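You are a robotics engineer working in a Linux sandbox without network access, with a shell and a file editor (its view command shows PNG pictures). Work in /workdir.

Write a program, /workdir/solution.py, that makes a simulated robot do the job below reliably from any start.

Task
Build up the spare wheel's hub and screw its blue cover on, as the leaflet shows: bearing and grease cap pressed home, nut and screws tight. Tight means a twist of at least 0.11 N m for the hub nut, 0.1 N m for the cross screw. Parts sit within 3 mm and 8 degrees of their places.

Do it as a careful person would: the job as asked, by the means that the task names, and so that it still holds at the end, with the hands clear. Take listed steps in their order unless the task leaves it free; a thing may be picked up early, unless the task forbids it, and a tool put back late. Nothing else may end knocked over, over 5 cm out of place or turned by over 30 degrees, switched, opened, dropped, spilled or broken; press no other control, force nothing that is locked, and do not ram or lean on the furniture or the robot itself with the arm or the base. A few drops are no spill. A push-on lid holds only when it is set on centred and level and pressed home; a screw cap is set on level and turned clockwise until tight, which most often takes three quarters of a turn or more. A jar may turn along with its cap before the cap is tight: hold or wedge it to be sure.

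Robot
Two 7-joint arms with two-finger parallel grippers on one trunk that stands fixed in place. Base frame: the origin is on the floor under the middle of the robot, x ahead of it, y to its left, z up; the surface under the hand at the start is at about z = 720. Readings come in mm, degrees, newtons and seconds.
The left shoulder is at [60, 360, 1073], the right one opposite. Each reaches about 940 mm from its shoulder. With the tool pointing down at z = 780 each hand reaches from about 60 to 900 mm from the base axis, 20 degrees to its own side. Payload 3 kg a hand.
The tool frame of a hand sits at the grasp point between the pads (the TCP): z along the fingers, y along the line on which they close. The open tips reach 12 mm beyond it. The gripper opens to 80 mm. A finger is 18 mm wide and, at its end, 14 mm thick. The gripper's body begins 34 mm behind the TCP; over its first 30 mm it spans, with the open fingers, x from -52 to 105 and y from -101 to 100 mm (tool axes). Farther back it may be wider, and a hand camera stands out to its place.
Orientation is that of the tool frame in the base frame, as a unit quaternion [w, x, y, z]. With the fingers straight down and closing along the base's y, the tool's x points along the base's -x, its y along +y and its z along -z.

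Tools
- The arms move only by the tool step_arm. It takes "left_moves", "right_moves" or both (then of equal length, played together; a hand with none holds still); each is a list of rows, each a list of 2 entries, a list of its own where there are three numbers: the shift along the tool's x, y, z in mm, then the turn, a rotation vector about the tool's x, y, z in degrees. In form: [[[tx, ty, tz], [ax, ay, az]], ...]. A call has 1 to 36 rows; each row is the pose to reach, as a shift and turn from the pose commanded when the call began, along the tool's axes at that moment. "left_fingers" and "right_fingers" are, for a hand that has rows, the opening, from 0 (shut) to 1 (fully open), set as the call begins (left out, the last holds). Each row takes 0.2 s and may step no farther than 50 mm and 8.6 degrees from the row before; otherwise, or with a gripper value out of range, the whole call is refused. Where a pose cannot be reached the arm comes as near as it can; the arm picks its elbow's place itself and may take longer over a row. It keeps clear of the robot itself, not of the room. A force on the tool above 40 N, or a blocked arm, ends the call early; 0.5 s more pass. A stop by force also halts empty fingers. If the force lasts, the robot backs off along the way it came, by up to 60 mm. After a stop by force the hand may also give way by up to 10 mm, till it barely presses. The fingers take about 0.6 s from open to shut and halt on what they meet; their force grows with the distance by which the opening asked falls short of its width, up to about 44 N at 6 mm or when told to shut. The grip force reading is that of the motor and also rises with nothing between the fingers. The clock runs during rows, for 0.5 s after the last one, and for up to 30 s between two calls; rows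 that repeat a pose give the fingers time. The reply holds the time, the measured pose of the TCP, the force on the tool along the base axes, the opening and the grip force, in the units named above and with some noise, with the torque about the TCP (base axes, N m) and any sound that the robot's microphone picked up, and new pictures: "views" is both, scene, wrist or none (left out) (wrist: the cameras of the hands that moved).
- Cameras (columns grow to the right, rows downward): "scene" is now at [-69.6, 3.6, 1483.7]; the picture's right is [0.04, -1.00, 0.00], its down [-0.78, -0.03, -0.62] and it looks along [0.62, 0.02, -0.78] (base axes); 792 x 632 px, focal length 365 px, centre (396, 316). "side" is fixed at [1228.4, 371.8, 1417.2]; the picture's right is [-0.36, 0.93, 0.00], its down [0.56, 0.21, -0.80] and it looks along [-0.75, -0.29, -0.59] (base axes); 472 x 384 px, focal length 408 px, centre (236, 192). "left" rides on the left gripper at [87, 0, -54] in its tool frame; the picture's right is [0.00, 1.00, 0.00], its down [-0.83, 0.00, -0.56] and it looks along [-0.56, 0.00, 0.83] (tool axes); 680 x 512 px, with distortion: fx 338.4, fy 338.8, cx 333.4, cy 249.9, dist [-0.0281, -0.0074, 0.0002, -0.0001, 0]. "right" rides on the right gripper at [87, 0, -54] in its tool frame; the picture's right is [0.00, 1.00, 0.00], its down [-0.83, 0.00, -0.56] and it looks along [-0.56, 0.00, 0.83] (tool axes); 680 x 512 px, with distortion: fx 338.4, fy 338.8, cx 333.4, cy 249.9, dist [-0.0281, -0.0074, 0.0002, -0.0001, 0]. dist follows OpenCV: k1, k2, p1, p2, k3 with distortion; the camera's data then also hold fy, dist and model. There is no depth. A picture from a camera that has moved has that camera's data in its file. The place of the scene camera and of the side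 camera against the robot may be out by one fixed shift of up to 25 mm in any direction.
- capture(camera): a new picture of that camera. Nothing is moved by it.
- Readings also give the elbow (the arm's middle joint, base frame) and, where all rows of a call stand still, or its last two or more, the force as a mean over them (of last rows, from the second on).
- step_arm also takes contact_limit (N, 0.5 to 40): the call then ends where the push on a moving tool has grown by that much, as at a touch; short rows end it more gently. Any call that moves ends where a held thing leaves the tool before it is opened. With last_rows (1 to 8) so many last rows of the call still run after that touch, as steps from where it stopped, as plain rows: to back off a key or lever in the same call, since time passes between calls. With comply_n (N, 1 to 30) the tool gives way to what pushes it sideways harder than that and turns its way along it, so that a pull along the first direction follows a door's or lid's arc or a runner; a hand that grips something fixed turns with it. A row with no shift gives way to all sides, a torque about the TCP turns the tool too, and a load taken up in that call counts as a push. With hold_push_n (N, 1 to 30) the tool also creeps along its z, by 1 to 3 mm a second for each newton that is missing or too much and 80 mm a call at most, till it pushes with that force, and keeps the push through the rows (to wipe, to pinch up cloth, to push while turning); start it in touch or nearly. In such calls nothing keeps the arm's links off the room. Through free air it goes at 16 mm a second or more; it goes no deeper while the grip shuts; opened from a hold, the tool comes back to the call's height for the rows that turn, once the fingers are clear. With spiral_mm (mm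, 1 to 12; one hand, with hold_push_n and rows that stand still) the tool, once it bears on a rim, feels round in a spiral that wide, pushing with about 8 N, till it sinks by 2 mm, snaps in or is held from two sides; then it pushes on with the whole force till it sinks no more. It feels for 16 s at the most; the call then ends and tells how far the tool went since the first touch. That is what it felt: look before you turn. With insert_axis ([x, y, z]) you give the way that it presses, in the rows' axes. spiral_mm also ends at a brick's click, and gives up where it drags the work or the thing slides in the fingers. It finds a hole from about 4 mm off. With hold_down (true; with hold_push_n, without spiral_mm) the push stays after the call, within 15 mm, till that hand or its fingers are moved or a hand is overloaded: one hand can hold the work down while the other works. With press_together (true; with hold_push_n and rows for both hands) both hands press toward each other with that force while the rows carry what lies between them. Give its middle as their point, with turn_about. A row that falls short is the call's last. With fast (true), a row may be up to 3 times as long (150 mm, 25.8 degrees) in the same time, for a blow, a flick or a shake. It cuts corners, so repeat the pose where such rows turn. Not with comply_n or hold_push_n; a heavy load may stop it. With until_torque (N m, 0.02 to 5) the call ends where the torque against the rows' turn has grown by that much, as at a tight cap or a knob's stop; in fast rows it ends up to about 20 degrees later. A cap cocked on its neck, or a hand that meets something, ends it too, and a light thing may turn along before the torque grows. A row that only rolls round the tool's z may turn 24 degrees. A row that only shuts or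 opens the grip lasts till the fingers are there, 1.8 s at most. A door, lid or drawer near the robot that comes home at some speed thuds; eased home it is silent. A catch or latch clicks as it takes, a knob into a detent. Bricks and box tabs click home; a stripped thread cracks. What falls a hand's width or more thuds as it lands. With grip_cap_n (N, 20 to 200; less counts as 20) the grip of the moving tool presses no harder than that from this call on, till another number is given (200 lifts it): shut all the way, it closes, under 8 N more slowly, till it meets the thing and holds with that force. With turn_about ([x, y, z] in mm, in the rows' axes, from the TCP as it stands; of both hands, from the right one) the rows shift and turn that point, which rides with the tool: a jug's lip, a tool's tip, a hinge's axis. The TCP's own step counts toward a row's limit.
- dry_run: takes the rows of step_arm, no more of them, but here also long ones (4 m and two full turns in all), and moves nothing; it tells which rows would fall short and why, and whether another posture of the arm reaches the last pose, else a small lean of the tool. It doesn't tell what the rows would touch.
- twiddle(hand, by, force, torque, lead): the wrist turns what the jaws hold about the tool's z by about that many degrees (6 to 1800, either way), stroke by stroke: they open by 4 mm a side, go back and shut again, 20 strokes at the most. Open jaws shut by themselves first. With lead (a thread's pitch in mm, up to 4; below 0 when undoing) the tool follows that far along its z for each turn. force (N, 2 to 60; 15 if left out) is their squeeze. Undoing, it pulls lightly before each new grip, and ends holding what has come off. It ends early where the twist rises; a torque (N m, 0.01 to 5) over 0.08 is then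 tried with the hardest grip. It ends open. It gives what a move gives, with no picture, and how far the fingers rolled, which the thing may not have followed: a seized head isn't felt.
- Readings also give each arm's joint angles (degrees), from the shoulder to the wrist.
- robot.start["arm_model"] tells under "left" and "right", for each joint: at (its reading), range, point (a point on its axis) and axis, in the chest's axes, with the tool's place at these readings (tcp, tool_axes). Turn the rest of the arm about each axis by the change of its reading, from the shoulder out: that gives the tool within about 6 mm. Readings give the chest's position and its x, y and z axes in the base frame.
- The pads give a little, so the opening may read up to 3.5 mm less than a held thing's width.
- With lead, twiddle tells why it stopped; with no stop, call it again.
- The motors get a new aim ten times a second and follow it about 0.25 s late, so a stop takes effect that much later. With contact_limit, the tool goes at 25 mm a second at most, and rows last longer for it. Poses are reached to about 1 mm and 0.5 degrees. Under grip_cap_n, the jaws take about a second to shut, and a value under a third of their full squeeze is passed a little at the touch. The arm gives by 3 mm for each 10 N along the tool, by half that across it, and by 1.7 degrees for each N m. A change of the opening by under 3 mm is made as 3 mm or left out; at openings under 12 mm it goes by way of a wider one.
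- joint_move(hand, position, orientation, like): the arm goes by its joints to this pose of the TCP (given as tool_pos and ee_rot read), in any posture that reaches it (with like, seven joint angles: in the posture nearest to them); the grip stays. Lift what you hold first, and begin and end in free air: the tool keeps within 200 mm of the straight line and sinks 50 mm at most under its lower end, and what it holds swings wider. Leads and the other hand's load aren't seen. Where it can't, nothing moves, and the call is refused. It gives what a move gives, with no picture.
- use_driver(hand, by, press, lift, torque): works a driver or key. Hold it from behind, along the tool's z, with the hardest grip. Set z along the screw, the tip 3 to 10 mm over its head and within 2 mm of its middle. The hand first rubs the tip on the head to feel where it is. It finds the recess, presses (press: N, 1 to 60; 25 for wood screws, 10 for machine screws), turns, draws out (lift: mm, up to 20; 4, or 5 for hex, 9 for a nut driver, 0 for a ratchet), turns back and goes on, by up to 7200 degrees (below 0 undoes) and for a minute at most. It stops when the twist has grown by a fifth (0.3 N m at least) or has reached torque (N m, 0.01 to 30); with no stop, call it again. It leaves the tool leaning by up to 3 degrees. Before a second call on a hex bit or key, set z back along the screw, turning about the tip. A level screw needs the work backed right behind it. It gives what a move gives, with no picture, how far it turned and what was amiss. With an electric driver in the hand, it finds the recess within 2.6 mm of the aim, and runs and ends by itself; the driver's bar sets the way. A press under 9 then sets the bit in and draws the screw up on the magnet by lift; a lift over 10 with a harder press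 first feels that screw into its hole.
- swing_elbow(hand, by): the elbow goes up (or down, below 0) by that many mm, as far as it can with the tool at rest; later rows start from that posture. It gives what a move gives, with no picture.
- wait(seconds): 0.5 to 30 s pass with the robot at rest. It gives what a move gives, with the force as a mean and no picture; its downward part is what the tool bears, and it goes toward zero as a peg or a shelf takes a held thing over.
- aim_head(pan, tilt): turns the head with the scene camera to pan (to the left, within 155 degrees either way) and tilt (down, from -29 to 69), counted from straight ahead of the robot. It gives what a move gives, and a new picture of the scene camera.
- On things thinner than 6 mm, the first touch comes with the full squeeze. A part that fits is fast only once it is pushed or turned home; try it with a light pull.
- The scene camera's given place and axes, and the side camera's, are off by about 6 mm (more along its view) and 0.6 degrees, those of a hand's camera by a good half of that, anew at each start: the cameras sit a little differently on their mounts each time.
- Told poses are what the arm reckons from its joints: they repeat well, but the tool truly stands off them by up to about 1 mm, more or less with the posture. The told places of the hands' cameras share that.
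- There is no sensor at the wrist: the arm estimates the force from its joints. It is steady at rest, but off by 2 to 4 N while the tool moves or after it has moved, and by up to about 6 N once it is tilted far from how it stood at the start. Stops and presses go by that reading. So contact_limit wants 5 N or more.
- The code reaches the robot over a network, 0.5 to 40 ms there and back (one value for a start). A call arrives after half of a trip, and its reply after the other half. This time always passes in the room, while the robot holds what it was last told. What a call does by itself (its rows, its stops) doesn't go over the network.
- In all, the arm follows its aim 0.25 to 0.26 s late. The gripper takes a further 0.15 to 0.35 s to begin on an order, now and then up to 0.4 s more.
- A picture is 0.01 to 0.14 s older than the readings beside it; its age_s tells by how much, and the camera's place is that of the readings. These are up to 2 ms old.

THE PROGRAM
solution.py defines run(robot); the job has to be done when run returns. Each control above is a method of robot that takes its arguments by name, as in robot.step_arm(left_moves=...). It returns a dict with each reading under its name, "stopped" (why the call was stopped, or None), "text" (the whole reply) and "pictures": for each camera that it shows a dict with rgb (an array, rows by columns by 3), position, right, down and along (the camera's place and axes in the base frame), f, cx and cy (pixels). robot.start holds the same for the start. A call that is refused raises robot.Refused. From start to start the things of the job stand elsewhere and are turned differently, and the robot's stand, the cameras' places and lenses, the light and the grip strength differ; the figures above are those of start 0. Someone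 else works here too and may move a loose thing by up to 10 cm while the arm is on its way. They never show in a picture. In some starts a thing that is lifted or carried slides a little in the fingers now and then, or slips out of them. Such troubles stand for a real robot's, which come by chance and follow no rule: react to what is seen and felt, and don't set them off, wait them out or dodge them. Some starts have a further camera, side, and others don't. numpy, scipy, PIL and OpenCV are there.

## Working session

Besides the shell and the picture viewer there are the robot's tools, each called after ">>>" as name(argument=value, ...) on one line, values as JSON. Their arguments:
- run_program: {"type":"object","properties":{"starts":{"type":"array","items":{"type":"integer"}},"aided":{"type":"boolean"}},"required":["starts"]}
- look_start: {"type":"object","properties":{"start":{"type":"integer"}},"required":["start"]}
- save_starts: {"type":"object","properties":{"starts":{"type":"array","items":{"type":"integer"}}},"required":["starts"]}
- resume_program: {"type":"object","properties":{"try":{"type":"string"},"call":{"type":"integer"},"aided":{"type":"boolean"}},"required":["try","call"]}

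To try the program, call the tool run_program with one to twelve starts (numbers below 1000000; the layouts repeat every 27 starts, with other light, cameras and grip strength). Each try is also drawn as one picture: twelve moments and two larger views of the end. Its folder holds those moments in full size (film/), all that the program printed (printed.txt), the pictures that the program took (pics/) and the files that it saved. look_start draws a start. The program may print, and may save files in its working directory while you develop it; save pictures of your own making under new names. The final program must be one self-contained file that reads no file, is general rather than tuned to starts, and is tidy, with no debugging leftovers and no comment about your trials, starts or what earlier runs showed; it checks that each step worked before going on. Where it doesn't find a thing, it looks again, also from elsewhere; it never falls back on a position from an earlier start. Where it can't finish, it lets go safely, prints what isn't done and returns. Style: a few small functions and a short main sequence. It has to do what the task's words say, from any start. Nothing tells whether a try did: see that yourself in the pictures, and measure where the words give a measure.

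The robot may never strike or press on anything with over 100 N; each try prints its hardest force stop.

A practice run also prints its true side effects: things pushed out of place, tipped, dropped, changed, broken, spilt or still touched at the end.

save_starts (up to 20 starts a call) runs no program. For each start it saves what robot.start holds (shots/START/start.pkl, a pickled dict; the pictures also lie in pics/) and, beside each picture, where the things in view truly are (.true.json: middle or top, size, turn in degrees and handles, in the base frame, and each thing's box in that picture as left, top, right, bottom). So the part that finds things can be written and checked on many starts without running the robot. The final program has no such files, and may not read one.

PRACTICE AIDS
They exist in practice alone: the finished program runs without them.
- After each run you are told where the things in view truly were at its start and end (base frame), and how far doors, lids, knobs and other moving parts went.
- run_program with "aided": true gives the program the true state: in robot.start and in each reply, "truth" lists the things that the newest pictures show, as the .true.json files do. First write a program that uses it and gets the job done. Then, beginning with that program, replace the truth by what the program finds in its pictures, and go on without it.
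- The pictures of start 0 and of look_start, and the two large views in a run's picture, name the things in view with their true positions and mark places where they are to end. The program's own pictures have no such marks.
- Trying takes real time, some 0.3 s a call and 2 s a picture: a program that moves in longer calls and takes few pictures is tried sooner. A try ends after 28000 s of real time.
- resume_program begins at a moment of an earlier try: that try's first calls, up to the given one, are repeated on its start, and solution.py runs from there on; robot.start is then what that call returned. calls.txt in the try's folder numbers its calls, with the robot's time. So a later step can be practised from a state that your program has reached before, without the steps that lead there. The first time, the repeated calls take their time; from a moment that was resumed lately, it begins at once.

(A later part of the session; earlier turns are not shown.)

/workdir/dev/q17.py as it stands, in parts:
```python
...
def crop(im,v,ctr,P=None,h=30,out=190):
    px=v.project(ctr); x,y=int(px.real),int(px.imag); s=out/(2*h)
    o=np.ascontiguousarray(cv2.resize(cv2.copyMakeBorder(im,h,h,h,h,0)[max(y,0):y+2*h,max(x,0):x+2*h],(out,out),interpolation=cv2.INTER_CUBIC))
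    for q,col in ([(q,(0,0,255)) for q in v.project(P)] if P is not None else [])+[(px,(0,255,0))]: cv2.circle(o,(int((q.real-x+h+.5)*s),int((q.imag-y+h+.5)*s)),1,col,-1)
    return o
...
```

>>> run_program(starts=[112,113,114,115,116,117,118,119,120,121])

```text
start 112: the program ran to its end; ended at 2096 s after 1197 calls; force stops 0; side effects: none; picture: runs/076_start112/film.png
truly, at the start (base frame, mm): spacer middle [792.0, 399.0, 725.0], turned -159.0 degrees; dust seal middle [773.0, 460.0, 732.0], turned 166.0 degrees; axle washer middle [662.0, 345.0, 743.0], turned -90.0 degrees; rubber bush middle [674.0, 533.0, 725.0], turned -135.0 degrees; rubber bush middle [511.0, 451.0, 737.0], turned -127.0 degrees; rubber bush middle [587.0, 386.0, 737.0], turned -90.0 degrees; rubber bush middle [664.0, 403.0, 737.0], turned -69.0 degrees; blue cover middle [552.0, -300.0, 772.0], turned -90.0 degrees; ball bearing middle [722.0, 345.0, 737.0], turned -90.0 degrees; hub nut middle [816.0, 394.0, 725.0], turned 120.0 degrees; grease cap middle [665.0, 464.0, 751.0], turned 53.0 degrees; cross screw middle [525.0, 529.0, 730.0], turned 71.0 degrees; cross screw middle [539.0, 531.0, 724.0], turned 95.0 degrees; cross screw middle [483.0, 403.0, 736.0], turned -177.0 degrees; cross screw middle [532.0, 339.0, 743.0], turned -90.0 degrees; spare wheel middle [537.0, 65.0, 779.0], turned -90.0 degrees
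truly, at the end (base frame, mm): spacer middle [536.0, 65.0, 798.0], turned -153.0 degrees; dust seal middle [536.0, 65.0, 797.0], turned -134.0 degrees; axle washer middle [537.0, 65.0, 805.0], turned -85.0 degrees; rubber bush middle [463.0, -9.0, 816.0], turned -69.0 degrees; rubber bush middle [610.0, 139.0, 816.0], turned -179.0 degrees; rubber bush middle [611.0, -9.0, 816.0], turned -92.0 degrees; rubber bush middle [463.0, 138.0, 816.0], turned 33.0 degrees; blue cover middle [538.0, 66.0, 837.0], turned -90.0 degrees; ball bearing middle [537.0, 65.0, 788.0], turned -85.0 degrees; hub nut middle [537.0, 65.0, 811.0], turned -124.0 degrees; grease cap middle [537.0, 65.0, 803.0], turned 34.0 degrees; cross screw middle [610.0, -9.0, 816.0], turned 90.0 degrees; cross screwdriver middle [439.0, 369.0, 747.0], turned 90.0 degrees; old engine middle [685.0, -756.0, 852.0], turned -90.0 degrees
the screw lies elsewhere: trying again
The hub is built up and the cover is screwed on.

start 113: the program ran to its end; ended at 1846 s after 1113 calls; force stops 1, the hardest at 40 N; side effects: none; picture: runs/076_start113/film.png
truly, at the start (base frame, mm): spacer middle [775.0, 474.0, 730.0], turned 160.0 degrees; dust seal middle [734.0, 575.0, 735.0], turned -87.0 degrees; axle washer middle [662.0, 445.0, 743.0], turned -90.0 degrees; rubber bush middle [691.0, 534.0, 737.0], turned -141.0 degrees; rubber bush middle [708.0, 617.0, 737.0], turned -10.0 degrees; rubber bush middle [708.0, 489.0, 737.0], turned 7.0 degrees; rubber bush middle [703.0, 429.0, 737.0], turned 104.0 degrees; blue cover middle [552.0, -200.0, 772.0], turned -90.0 degrees; ball bearing middle [743.0, 415.0, 737.0], turned -84.0 degrees; hub nut middle [631.0, 492.0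, 737.0], turned 81.0 degrees; grease cap middle [531.0, 621.0, 751.0], turned -23.0 degrees; cross screw middle [772.0, 554.0, 731.0], turned 29.0 degrees; cross screw middle [483.0, 512.0, 736.0], turned 74.0 degrees; cross screw middle [532.0, 486.0, 743.0], turned -90.0 degrees; cross screw middle [532.0, 439.0, 743.0], turned -90.0 degrees; spare wheel middle [537.0, 165.0, 779.0], turned -90.0 degrees
truly, at the end (base frame, mm): spacer middle [537.0, 164.0, 798.0], turned 30.0 degrees; dust seal middle [537.0, 164.0, 797.0], turned -97.0 degrees; axle washer middle [537.0, 164.0, 805.0], turned 176.0 degrees; rubber bush middle [464.0, 238.0, 816.0], turned -30.0 degrees; rubber bush middle [463.0, 92.0, 816.0], turned 122.0 degrees; rubber bush middle [610.0, 91.0, 816.0], turned -37.0 degrees; rubber bush middle [610.0, 238.0, 816.0], turned 151.0 degrees; blue cover middle [539.0, 165.0, 837.0], turned -90.0 degrees; ball bearing middle [537.0, 165.0, 788.0], turned -90.0 degrees; hub nut middle [537.0, 165.0, 811.0], turned -32.0 degrees; grease cap middle [537.0, 165.0, 803.0], turned 55.0 degrees; cross screw middle [463.0, 91.0, 816.0], turned 172.0 degrees; cross screw middle [611.0, 238.0, 816.0], turned 61.0 degrees; cross screw middle [464.0, 238.0, 816.0], turned 67.0 degrees; cross screw middle [611.0, 91.0, 816.0], turned 104.0 degrees; cross screwdriver middle [431.0, 483.0, 745.0], turned 93.0 degrees
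the bearing lies elsewhere: trying again
a part slipped out: trying again
the screwdriver lies elsewhere: trying again
a part slipped out: trying again
The hub is built up and the cover is screwed on.

start 114: the program ran to its end; ended at 1861 s after 1068 calls; force stops 0; side effects: none; picture: runs/076_start114/film.png
truly, at the start (base frame, mm): spacer middle [622.0, 313.0, 737.0], turned 132.0 degrees; dust seal middle [439.0, 510.0, 735.0], turned 147.0 degrees; axle washer middle [562.0, 345.0, 743.0], turned -90.0 degrees; rubber bush middle [492.0, 541.0, 728.0], turned -140.0 degrees; rubber bush middle [628.0, 538.0, 728.0], turned 179.0 degrees; rubber bush middle [701.0, 334.0, 728.0], turned -58.0 degrees; rubber bush middle [714.0, 364.0, 725.0], turned 174.0 degrees; blue cover middle [452.0, -300.0, 772.0], turned -90.0 degrees; ball bearing middle [559.0, 408.0, 737.0], turned 178.0 degrees; hub nut middle [720.0, 404.0, 725.0], turned -37.0 degrees; grease cap middle [554.0, 475.0, 751.0], turned -90.0 degrees; cross screw middle [470.0, 447.0, 736.0], turned 103.0 degrees; cross screw middle [375.0, 456.0, 736.0], turned -2.0 degrees; cross screw middle [432.0, 386.0, 743.0], turned -90.0 degrees; cross screw middle [432.0, 339.0, 743.0], turned -90.0 degrees; spare wheel middle [437.0, 65.0, 779.0], turned -90.0 degrees
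truly, at the end (base frame, mm): spacer middle [437.0, 65.0, 798.0], turned 130.0 degrees; dust seal middle [436.0, 65.0, 797.0], turned -153.0 degrees; axle washer middle [437.0, 66.0, 805.0], turned -83.0 degrees; rubber bush middle [510.0, 139.0, 816.0], turned -161.0 degrees; rubber bush middle [363.0, -8.0, 816.0], turned 90.0 degrees; blue cover middle [437.0, 65.0, 836.0], turned -90.0 degrees; ball bearing middle [437.0, 65.0, 788.0], turned 148.0 degrees; grease cap middle [437.0, 65.0, 803.0], turned -120.0 degrees; cross screw middle [511.0, 139.0, 816.0], turned -35.0 degrees; cross screw middle [510.0, -8.0, 816.0], turned 79.0 degrees; cross screwdriver middle [338.0, 387.0, 747.0], turned 90.0 degrees; old engine middle [586.0, -756.0, 852.0], turned -90.0 degrees
the left arm found no way: trying again
The hub is built up and the cover is screwed on.

start 115: the program ran to its end; ended at 1523 s after 872 calls; force stops 3, the hardest at 40 N; side effects: none; picture: runs/076_start115/film.png
truly, at the start (base frame, mm): spacer middle [601.0, 540.0, 737.0], turned -175.0 degrees; dust seal middle [652.0, 560.0, 735.0], turned -30.0 degrees; axle washer middle [562.0, 495.0, 743.0], turned -90.0 degrees; rubber bush middle [491.0, 645.0, 737.0], turned 145.0 degrees; rubber bush middle [460.0, 591.0, 737.0], turned -167.0 degrees; rubber bush middle [487.0, 536.0, 737.0], turned -90.0 degrees; rubber bush middle [605.0, 492.0, 737.0], turned -37.0 degrees; blue cover middle [452.0, -150.0, 772.0], turned -90.0 degrees; ball bearing middle [666.0, 471.0, 737.0], turned 89.0 degrees; hub nut middle [562.0, 555.0, 737.0], turned -90.0 degrees; grease cap middle [589.0, 654.0, 751.0], turned 146.0 degrees; cross screw middle [394.0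, 619.0, 736.0], turned 20.0 degrees; cross screw middle [394.0, 589.0, 736.0], turned -82.0 degrees; cross screw middle [432.0, 536.0, 743.0], turned -90.0 degrees; cross screw middle [432.0, 489.0, 743.0], turned -90.0 degrees; spare wheel middle [437.0, 215.0, 779.0], turned -90.0 degrees
truly, at the end (base frame, mm): spacer middle [437.0, 214.0, 798.0], turned -176.0 degrees; dust seal middle [437.0, 214.0, 797.0], turned -28.0 degrees; axle washer middle [438.0, 215.0, 805.0], turned -82.0 degrees; rubber bush middle [511.0, 142.0, 816.0], turned -172.0 degrees; rubber bush middle [364.0, 141.0, 816.0], turned -160.0 degrees; rubber bush middle [363.0, 289.0, 816.0], turned -66.0 degrees; rubber bush middle [511.0, 289.0, 816.0], turned -90.0 degrees; blue cover middle [439.0, 215.0, 836.0], turned -90.0 degrees; ball bearing middle [437.0, 215.0, 788.0], turned 94.0 degrees; hub nut middle [437.0, 215.0, 811.0], turned 17.0 degrees; grease cap middle [437.0, 215.0, 803.0], turned -134.0 degrees; cross screw middle [511.0, 289.0, 816.0], turned -55.0 degrees; cross screw middle [364.0, 141.0, 816.0], turned 31.0 degrees; cross screw middle [511.0, 141.0, 816.0], turned 55.0 degrees; cross screwdriver middle [342.0, 534.0, 747.0], turned 90.0 degrees; old engine middle [586.0, -606.0, 852.0], turned -90.0 degrees
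The hub is built up and the cover is screwed on.

start 116: the program ran to its end; ended at 1883 s after 1099 calls; force stops 0; side effects: none; picture: runs/076_start116/film.png
truly, at the start (base frame, mm): spacer middle [676.0, 338.0, 730.0], turned 9.0 degrees; dust seal middle [650.0, 510.0, 735.0], turned -134.0 degrees; axle washer middle [562.0, 345.0, 743.0], turned -90.0 degrees; rubber bush middle [417.0, 500.0, 737.0], turned 171.0 degrees; rubber bush middle [470.0, 466.0, 737.0], turned -29.0 degrees; rubber bush middle [531.0, 404.0, 737.0], turned 163.0 degrees; rubber bush middle [566.0, 403.0, 737.0], turned -61.0 degrees; blue cover middle [452.0, -300.0, 772.0], turned -90.0 degrees; ball bearing middle [726.0, 392.0, 725.0], turned -2.0 degrees; hub nut middle [657.0, 393.0, 737.0], turned 180.0 degrees; grease cap middle [554.0, 475.0, 751.0], turned -90.0 degrees; cross screw middle [425.0, 533.0, 724.0], turned 123.0 degrees; cross screw middle [484.0, 423.0, 736.0], turned -179.0 degrees; cross screw middle [432.0, 386.0, 743.0], turned -90.0 degrees; cross screw middle [374.0, 403.0, 736.0], turned 48.0 degrees; spare wheel middle [437.0, 65.0, 779.0], turned -90.0 degrees
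truly, at the end (base frame, mm): spacer middle [437.0, 65.0, 798.0], turned -144.0 degrees; dust seal middle [437.0, 65.0, 797.0], turned 5.0 degrees; axle washer middle [437.0, 65.0, 805.0], turned -81.0 degrees; rubber bush middle [363.0, -9.0, 816.0], turned -75.0 degrees; rubber bush middle [363.0, 139.0, 816.0], turned -133.0 degrees; rubber bush middle [510.0, -8.0, 816.0], turned -137.0 degrees; blue cover middle [437.0, 66.0, 837.0], turned -90.0 degrees; ball bearing middle [437.0, 65.0, 788.0], turned 3.0 degrees; hub nut middle [437.0, 65.0, 811.0], turned 151.0 degrees; grease cap middle [437.0, 65.0, 803.0], turned -120.0 degrees; cross screw middle [363.0, -8.0, 816.0], turned 54.0 degrees; cross screw middle [363.0, 139.0, 816.0], turned 130.0 degrees; cross screw middle [510.0, -8.0, 816.0], turned 80.0 degrees; cross screw middle [510.0, 139.0, 816.0], turned 8.0 degrees; cross screwdriver middle [330.0, 389.0, 745.0], turned 93.0 degrees; old engine middle [586.0, -756.0, 852.0], turned -90.0 degrees
a part slipped out: trying again
a part slipped out: trying again
The hub is built up and the cover is screwed on.

start 117: the program ran to its end; ended at 3386 s after 1951 calls; force stops 1, the hardest at 40 N; side effects: none; picture: runs/076_start117/film.png
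truly, at the start (base frame, mm): spacer middle [644.0, 391.0, 737.0], turned -142.0 degrees; dust seal middle [469.0, 540.0, 735.0], turned 126.0 degrees; axle washer middle [562.0, 395.0, 743.0], turned -90.0 degrees; rubber bush middle [665.0, 517.0, 737.0], turned 94.0 degrees; rubber bush middle [618.0, 564.0, 737.0], turned 6.0 degrees; rubber bush middle [605.0, 386.0, 737.0], turned -144.0 degrees; rubber bush middle [487.0, 389.0, 737.0], turned -90.0 degrees; blue cover middle [452.0, -250.0, 772.0], turned -90.0 degrees; ball bearing middle [562.0, 453.0, 737.0], turned -50.0 degrees; hub nut middle [703.0, 452.0, 725.0], turned 152.0 degrees; grease cap middle [554.0, 525.0, 751.0], turned -90.0 degrees; cross screw middle [495.0, 588.0, 724.0], turned 37.0 degrees; cross screw middle [387.0, 526.0, 736.0], turned 108.0 degrees; cross screw middle [394.0, 458.0, 736.0], turned 91.0 degrees; cross screw middle [432.0, 389.0, 743.0], turned -90.0 degrees; cross screwdriver middle [337.0, 440.0, 747.0], turned 90.0 degrees
truly, at the end (base frame, mm): spacer middle [437.0, 115.0, 798.0], turned -137.0 degrees; dust seal middle [437.0, 115.0, 797.0], turned -114.0 degrees; axle washer middle [437.0, 115.0, 805.0], turned -93.0 degrees; rubber bush middle [363.0, 189.0, 816.0], turned 168.0 degrees; rubber bush middle [510.0, 189.0, 816.0], turned 144.0 degrees; rubber bush middle [362.0, 41.0, 816.0], turned -122.0 degrees; rubber bush middle [510.0, 42.0, 816.0], turned -29.0 degrees; blue cover middle [438.0, 115.0, 836.0], turned -90.0 degrees; ball bearing middle [437.0, 115.0, 788.0], turned -45.0 degrees; hub nut middle [437.0, 115.0, 811.0], turned 170.0 degrees; grease cap middle [437.0, 115.0, 803.0], turned -120.0 degrees; cross screw middle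 [363.0, 41.0, 816.0], turned 86.0 degrees; cross screw middle [510.0, 188.0, 816.0], turned 11.0 degrees; cross screw middle [510.0, 41.0, 816.0], turned 114.0 degrees; cross screwdriver middle [342.0, 436.0, 744.0], turned 87.0 degrees; old engine middle [586.0, -706.0, 852.0], turned -90.0 degrees
a part slipped out: trying again
the left arm found no way: trying again
a part slipped out: trying again
the screwdriver lay badly: trying again
a part slipped out: trying again
the screwdriver lies elsewhere: trying again
the screwdriver lies elsewhere: trying again
a part slipped out: trying again
the screwdriver lies elsewhere: trying again
the screwdriver lies elsewhere: trying again
a finger met something beside the screwdriver: trying again
the screwdriver lies elsewhere: trying again
the screwdriver lies elsewhere: trying again
the screwdriver lay badly: trying again
a part slipped out: trying again
The hub is built up and the cover is screwed on.

start 118: the program ran to its end; ended at 1503 s after 882 calls; force stops 2, the hardest at 40 N; side effects: none; picture: runs/076_start118/film.png
truly, at the start (base frame, mm): spacer middle [647.0, 504.0, 737.0], turned 95.0 degrees; dust seal middle [661.0, 574.0, 735.0], turned -71.0 degrees; axle washer middle [562.0, 445.0, 743.0], turned -90.0 degrees; rubber bush middle [611.0, 616.0, 737.0], turned 18.0 degrees; rubber bush middle [491.0, 545.0, 737.0], turned -131.0 degrees; rubber bush middle [487.0, 486.0, 737.0], turned -90.0 degrees; rubber bush middle [487.0, 439.0, 737.0], turned -90.0 degrees; blue cover middle [452.0, -200.0, 772.0], turned -90.0 degrees; ball bearing middle [630.0, 421.0, 737.0], turned 48.0 degrees; hub nut middle [547.0, 490.0, 737.0], turned -68.0 degrees; grease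 cap middle [554.0, 575.0, 751.0], turned -90.0 degrees; cross screw middle [390.0, 514.0, 736.0], turned 75.0 degrees; cross screw middle [424.0, 604.0, 736.0], turned -167.0 degrees; cross screw middle [432.0, 486.0, 743.0], turned -90.0 degrees; cross screw middle [432.0, 439.0, 743.0], turned -90.0 degrees; spare wheel middle [437.0, 165.0, 779.0], turned -90.0 degrees
truly, at the end (base frame, mm): spacer middle [436.0, 165.0, 798.0], turned 104.0 degrees; dust seal middle [436.0, 166.0, 797.0], turned -101.0 degrees; axle washer middle [436.0, 165.0, 805.0], turned -90.0 degrees; rubber bush middle [362.0, 91.0, 816.0], turned 154.0 degrees; rubber bush middle [510.0, 238.0, 816.0], turned -150.0 degrees; rubber bush middle [362.0, 238.0, 816.0], turned -32.0 degrees; rubber bush middle [510.0, 91.0, 816.0], turned -32.0 degrees; blue cover middle [438.0, 165.0, 837.0], turned -90.0 degrees; ball bearing middle [436.0, 165.0, 788.0], turned 52.0 degrees; hub nut middle [436.0, 165.0, 811.0], turned 75.0 degrees; grease cap middle [436.0, 165.0, 803.0], turned -120.0 degrees; cross screw middle [510.0, 238.0, 816.0], turned 96.0 degrees; cross screw middle [363.0, 91.0, 816.0], turned 127.0 degrees; cross screw middle [363.0, 238.0, 816.0], turned 108.0 degrees; cross screw middle [510.0, 91.0, 816.0], turned 85.0 degrees; cross screwdriver middle [339.0, 490.0, 747.0], turned 90.0 degrees
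The hub is built up and the cover is screwed on.

start 119: the program ran to its end; ended at 1563 s after 933 calls; force stops 2, the hardest at 40 N; side effects: none; picture: runs/076_start119/film.png
truly, at the start (base frame, mm): spacer middle [750.0, 367.0, 725.0], turned -167.0 degrees; dust seal middle [688.0, 556.0, 735.0], turned -106.0 degrees; axle washer middle [612.0, 395.0, 743.0], turned -90.0 degrees; rubber bush middle [534.0, 568.0, 737.0], turned -145.0 degrees; rubber bush middle [564.0, 490.0, 737.0], turned 111.0 degrees; rubber bush middle [576.0, 451.0, 737.0], turned -8.0 degrees; rubber bush middle [730.0, 431.0, 725.0], turned -55.0 degrees; blue cover middle [502.0, -250.0, 772.0], turned -90.0 degrees; ball bearing middle [672.0, 395.0, 737.0], turned -90.0 degrees; hub nut middle [582.0, 357.0, 737.0], turned -170.0 degrees; grease cap middle [481.0, 571.0, 751.0], turned 2.0 degrees; cross screw middle [456.0, 479.0, 736.0], turned -69.0 degrees; cross screw middle [482.0, 483.0, 743.0], turned -90.0 degrees; cross screw middle [482.0, 436.0, 743.0], turned -90.0 degrees; cross screw middle [482.0, 389.0, 743.0], turned -90.0 degrees; spare wheel middle [487.0, 115.0, 779.0], turned -90.0 degrees
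truly, at the end (base frame, mm): spacer middle [487.0, 115.0, 798.0], turned -166.0 degrees; dust seal middle [487.0, 115.0, 797.0], turned -116.0 degrees; axle washer middle [487.0, 115.0, 805.0], turned -89.0 degrees; rubber bush middle [413.0, 41.0, 816.0], turned -13.0 degrees; rubber bush middle [560.0, 42.0, 816.0], turned 148.0 degrees; rubber bush middle [414.0, 188.0, 816.0], turned 107.0 degrees; rubber bush middle [561.0, 189.0, 816.0], turned -9.0 degrees; blue cover middle [488.0, 115.0, 837.0], turned -90.0 degrees; ball bearing middle [487.0, 115.0, 788.0], turned -82.0 degrees; hub nut middle [487.0, 115.0, 811.0], turned -107.0 degrees; grease cap middle [487.0, 115.0, 803.0], turned 87.0 degrees; cross screw middle [561.0, 41.0, 816.0], turned 83.0 degrees; cross screwdriver middle [393.0, 439.0, 740.0], turned 90.0 degrees; old engine middle [635.0, -706.0, 852.0], turned -90.0 degrees
a part slipped out: trying again
a part slipped out: trying again
a part slipped out: trying again
The hub is built up and the cover is screwed on.

start 120: the program ran to its end; ended at 3461 s after 1959 calls; force stops 0; side effects: none; picture: runs/076_start120/film.png
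truly, at the start (base frame, mm): spacer middle [794.0, 384.0, 725.0], turned 123.0 degrees; dust seal middle [529.0, 569.0, 735.0], turned 85.0 degrees; axle washer middle [662.0, 395.0, 743.0], turned -90.0 degrees; rubber bush middle [775.0, 528.0, 725.0], turned -10.0 degrees; rubber bush middle [775.0, 578.0, 725.0], turned -149.0 degrees; rubber bush middle [587.0, 436.0, 737.0], turned -90.0 degrees; rubber bush middle [707.0, 354.0, 737.0], turned 179.0 degrees; blue cover middle [552.0, -250.0, 772.0], turned -90.0 degrees; ball bearing middle [722.0, 395.0, 737.0], turned -90.0 degrees; hub nut middle [669.0, 443.0, 737.0], turned 179.0 degrees; grease cap middle [676.0, 553.0, 751.0], turned -123.0 degrees; cross screw middle [603.0, 524.0, 736.0], turned 20.0 degrees; cross screw middle [636.0, 470.0, 736.0], turned 60.0 degrees; cross screw middle [532.0, 436.0, 743.0], turned -90.0 degrees; cross screw middle [532.0, 389.0, 743.0], turned -90.0 degrees; spare wheel middle [537.0, 115.0, 779.0], turned -90.0 degrees
truly, at the end (base frame, mm): spacer middle [537.0, 114.0, 798.0], turned 124.0 degrees; dust seal middle [536.0, 114.0, 797.0], turned 140.0 degrees; axle washer middle [537.0, 115.0, 805.0], turned -90.0 degrees; rubber bush middle [463.0, 41.0, 816.0], turned -30.0 degrees; rubber bush middle [463.0, 188.0, 816.0], turned -150.0 degrees; rubber bush middle [610.0, 189.0, 816.0], turned -94.0 degrees; rubber bush middle [610.0, 41.0, 816.0], turned -90.0 degrees; blue cover middle [539.0, 115.0, 836.0], turned -90.0 degrees; ball bearing middle [537.0, 115.0, 788.0], turned -90.0 degrees; hub nut middle [537.0, 115.0, 811.0], turned 169.0 degrees; grease cap middle [537.0, 115.0, 803.0], turned -20.0 degrees; cross screw middle [610.0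, 41.0, 816.0], turned 83.0 degrees; cross screwdriver middle [442.0, 438.0, 747.0], turned 88.0 degrees; old engine middle [686.0, -706.0, 852.0], turned -90.0 degrees
a part slipped out: trying again
the fingers missed the rubber bush: trying again
a part slipped out: trying again
the rubber bush lies elsewhere: trying again
the screwdriver lies elsewhere: trying again
the screwdriver lay badly: trying again
the left arm found no way: trying again
the left arm found no way: trying again
a part slipped out: trying again
the screwdriver lies elsewhere: trying again
the screwdriver lies elsewhere: trying again
the left arm found no way: trying again
the left arm found no way: trying again
a part slipped out: trying again
a part slipped out: trying again
a part slipped out: trying again
the screwdriver lay badly: trying again
the screwdriver sat askew in the hand: trying again
a part slipped out: trying again
The hub is built up and the cover is screwed on.

start 121: the program ran to its end; ended at 2075 s after 1237 calls; force stops 2, the hardest at 40 N; side effects: none; picture: runs/076_start121/film.png
truly, at the start (base frame, mm): spacer middle [830.0, 404.0, 725.0], turned -99.0 degrees; dust seal middle [757.0, 499.0, 735.0], turned -105.0 degrees; axle washer middle [662.0, 345.0, 743.0], turned -90.0 degrees; rubber bush middle [738.0, 451.0, 737.0], turned 36.0 degrees; rubber bush middle [502.0, 519.0, 737.0], turned 16.0 degrees; rubber bush middle [652.0, 381.0, 737.0], turned -82.0 degrees; rubber bush middle [703.0, 332.0, 737.0], turned -126.0 degrees; blue cover middle [552.0, -300.0, 772.0], turned -90.0 degrees; ball bearing middle [764.0, 383.0, 737.0], turned -21.0 degrees; hub nut middle [797.0, 323.0, 725.0], turned -179.0 degrees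; grease cap middle [647.0, 505.0, 751.0], turned -115.0 degrees; cross screw middle [481.0, 443.0, 736.0], turned 25.0 degrees; cross screw middle [550.0, 521.0, 736.0], turned 139.0 degrees; cross screw middle [532.0, 386.0, 743.0], turned -90.0 degrees; cross screw middle [492.0, 406.0, 736.0], turned -119.0 degrees; spare wheel middle [537.0, 65.0, 779.0], turned -90.0 degrees
truly, at the end (base frame, mm): spacer middle [537.0, 65.0, 798.0], turned -103.0 degrees; dust seal middle [537.0, 65.0, 797.0], turned -139.0 degrees; axle washer middle [537.0, 64.0, 805.0], turned -95.0 degrees; rubber bush middle [610.0, -9.0, 816.0], turned 90.0 degrees; rubber bush middle [610.0, 138.0, 816.0], turned -32.0 degrees; rubber bush middle [464.0, -8.0, 816.0], turned -124.0 degrees; rubber bush middle [464.0, 139.0, 816.0], turned -93.0 degrees; blue cover middle [538.0, 63.0, 837.0], turned -90.0 degrees; ball bearing middle [537.0, 65.0, 788.0], turned -52.0 degrees; hub nut middle [537.0, 65.0, 811.0], turned -105.0 degrees; grease cap middle [537.0, 65.0, 803.0], turned -42.0 degrees; cross screw middle [610.0, -9.0, 816.0], turned 51.0 degrees; cross screwdriver middle [438.0, 378.0, 747.0], turned 90.0 degrees; old engine middle [685.0, -756.0, 852.0], turned -90.0 degrees
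a part slipped out: trying again
a part slipped out: trying again
the left hand met something: trying again
a finger met something beside the screw: trying again
a part slipped out: trying again
the screw lies elsewhere: trying again
The hub is built up and the cover is screwed on.
```

```bash
cd /workdir; cmp solution.py solution_076.py && echo "final file = tested file"; grep -c "slipped out" runs/076_start*/printed.txt; grep -c use_driver runs/076_start*/calls.txt; python - <<'E'
from PIL import Image
W=Image.new('RGB',(2000,1500),'white')
for i,k in enumerate(range(112,122)):
    im=Image.open(f'runs/076_start{k}/film.png').convert('RGB'); w,h=im.size
    im=im.crop((0,int(h*.52),w,h)); im.thumbnail((666,375),Image.LANCZOS)
    W.paste(im,(i%3*666,i//3*375))
W.save('/tmp/ends.png')
E
```

```text
final file = tested file
runs/076_start112/printed.txt:0
runs/076_start113/printed.txt:2
runs/076_start114/printed.txt:0
runs/076_start115/printed.txt:0
runs/076_start116/printed.txt:2
runs/076_start117/printed.txt:5
runs/076_start118/printed.txt:0
runs/076_start119/printed.txt:3
runs/076_start120/printed.txt:7
runs/076_start121/printed.txt:3
runs/076_start112/calls.txt:5
runs/076_start113/calls.txt:4
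runs/076_start114/calls.txt:4
runs/076_start115/calls.txt:5
runs/076_start116/calls.txt:4
runs/076_start117/calls.txt:4
runs/076_start118/calls.txt:4
runs/076_start119/calls.txt:4
runs/076_start120/calls.txt:6
runs/076_start121/calls.txt:4
```

View /tmp/ends.png

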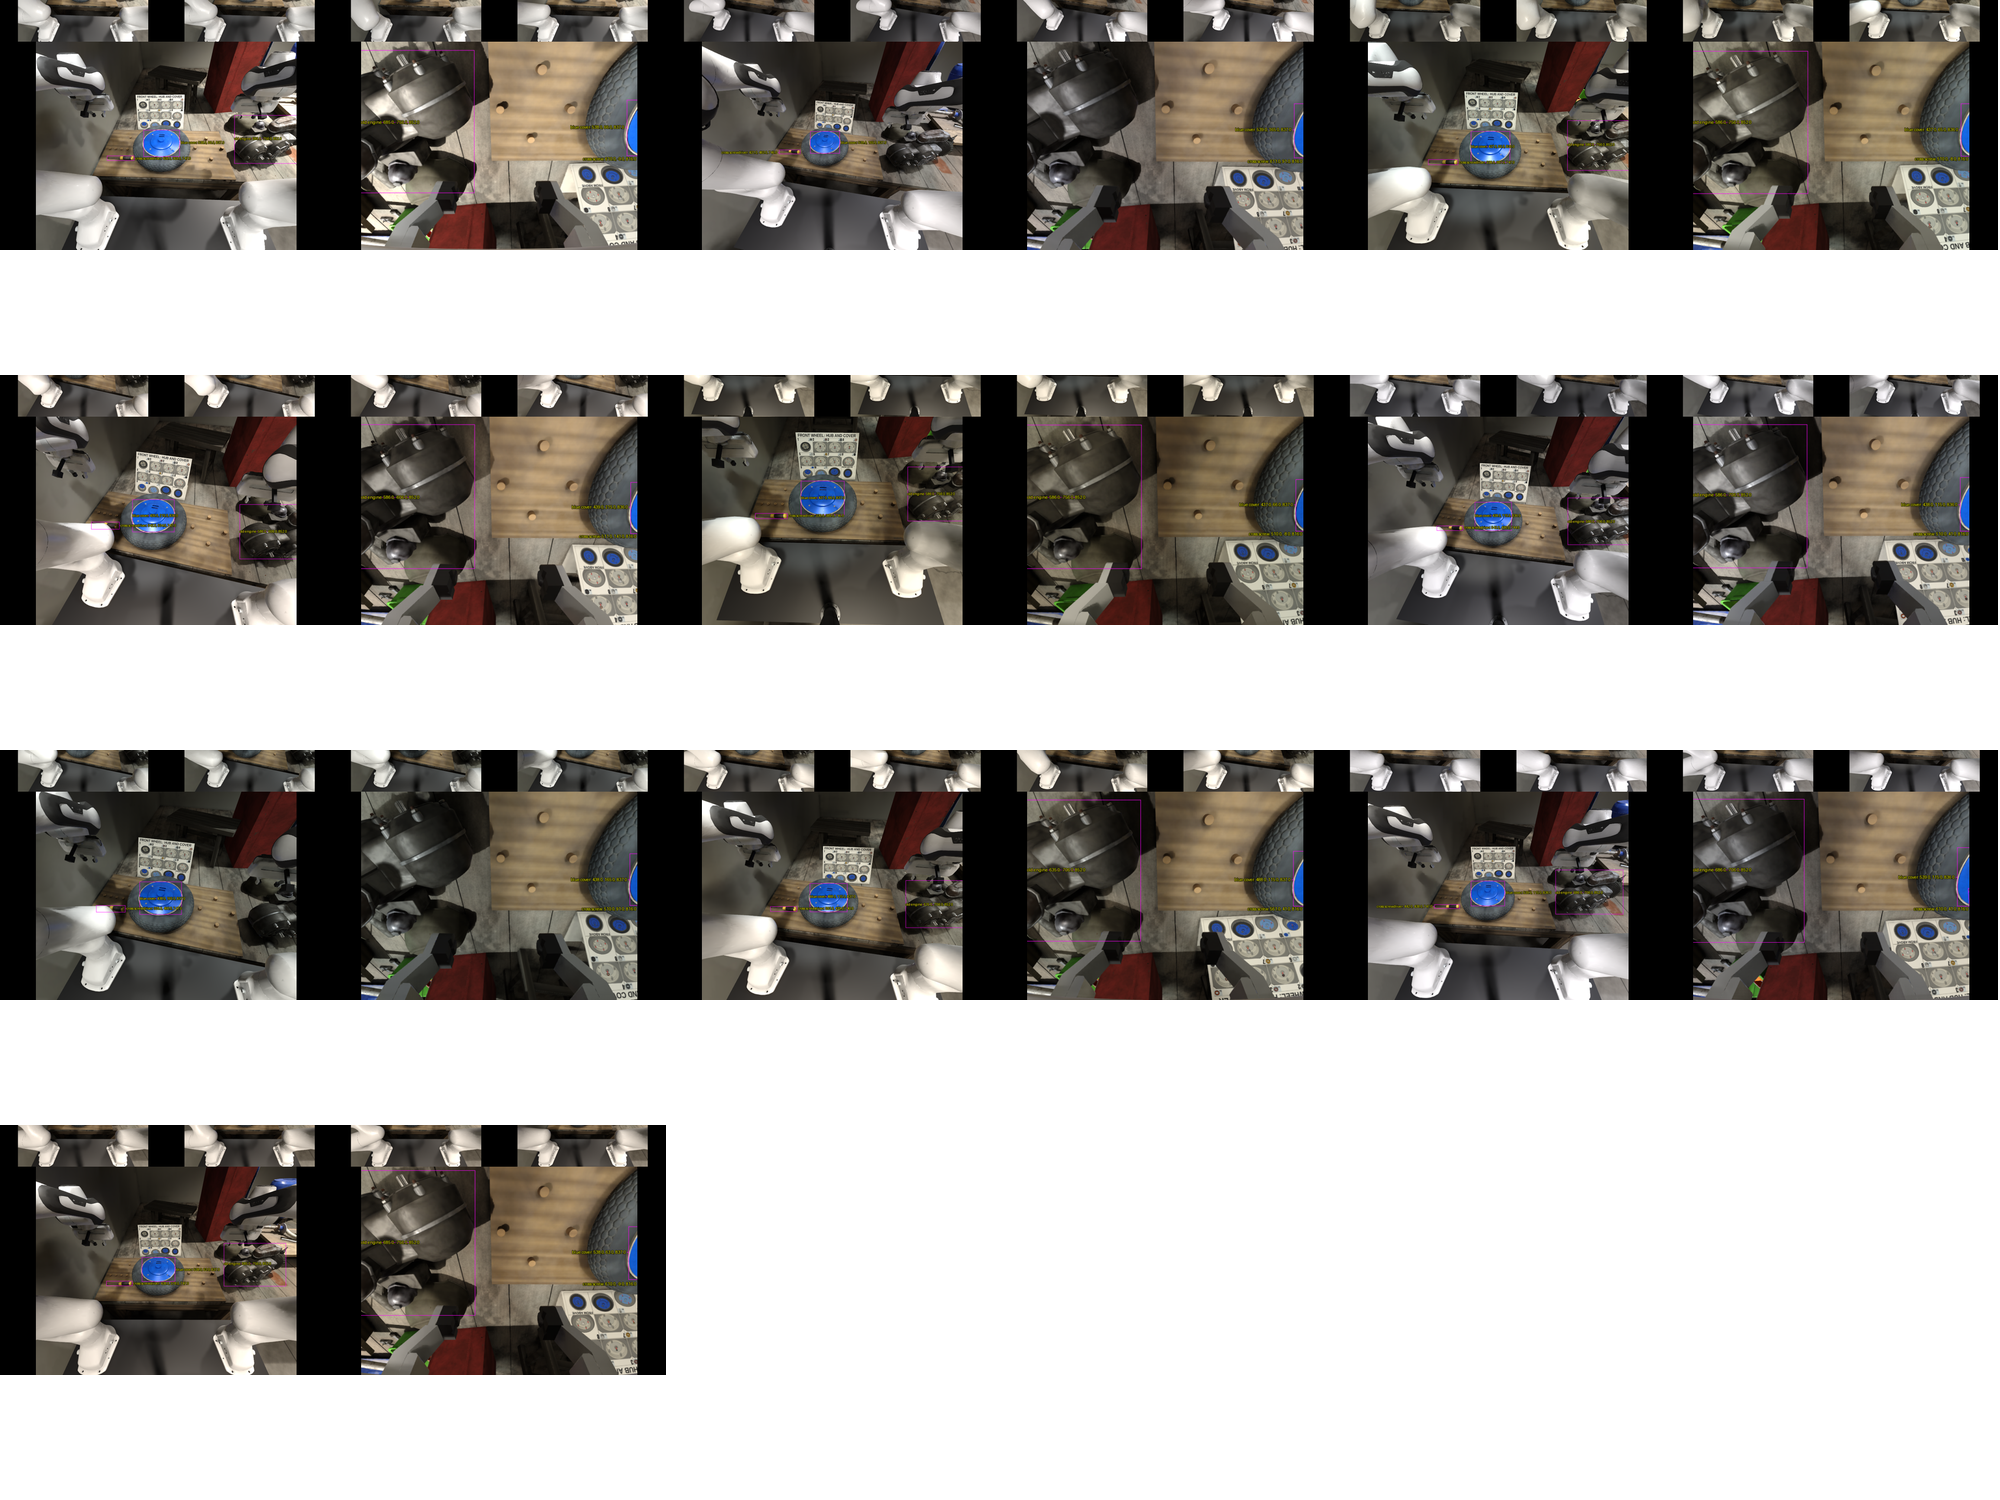

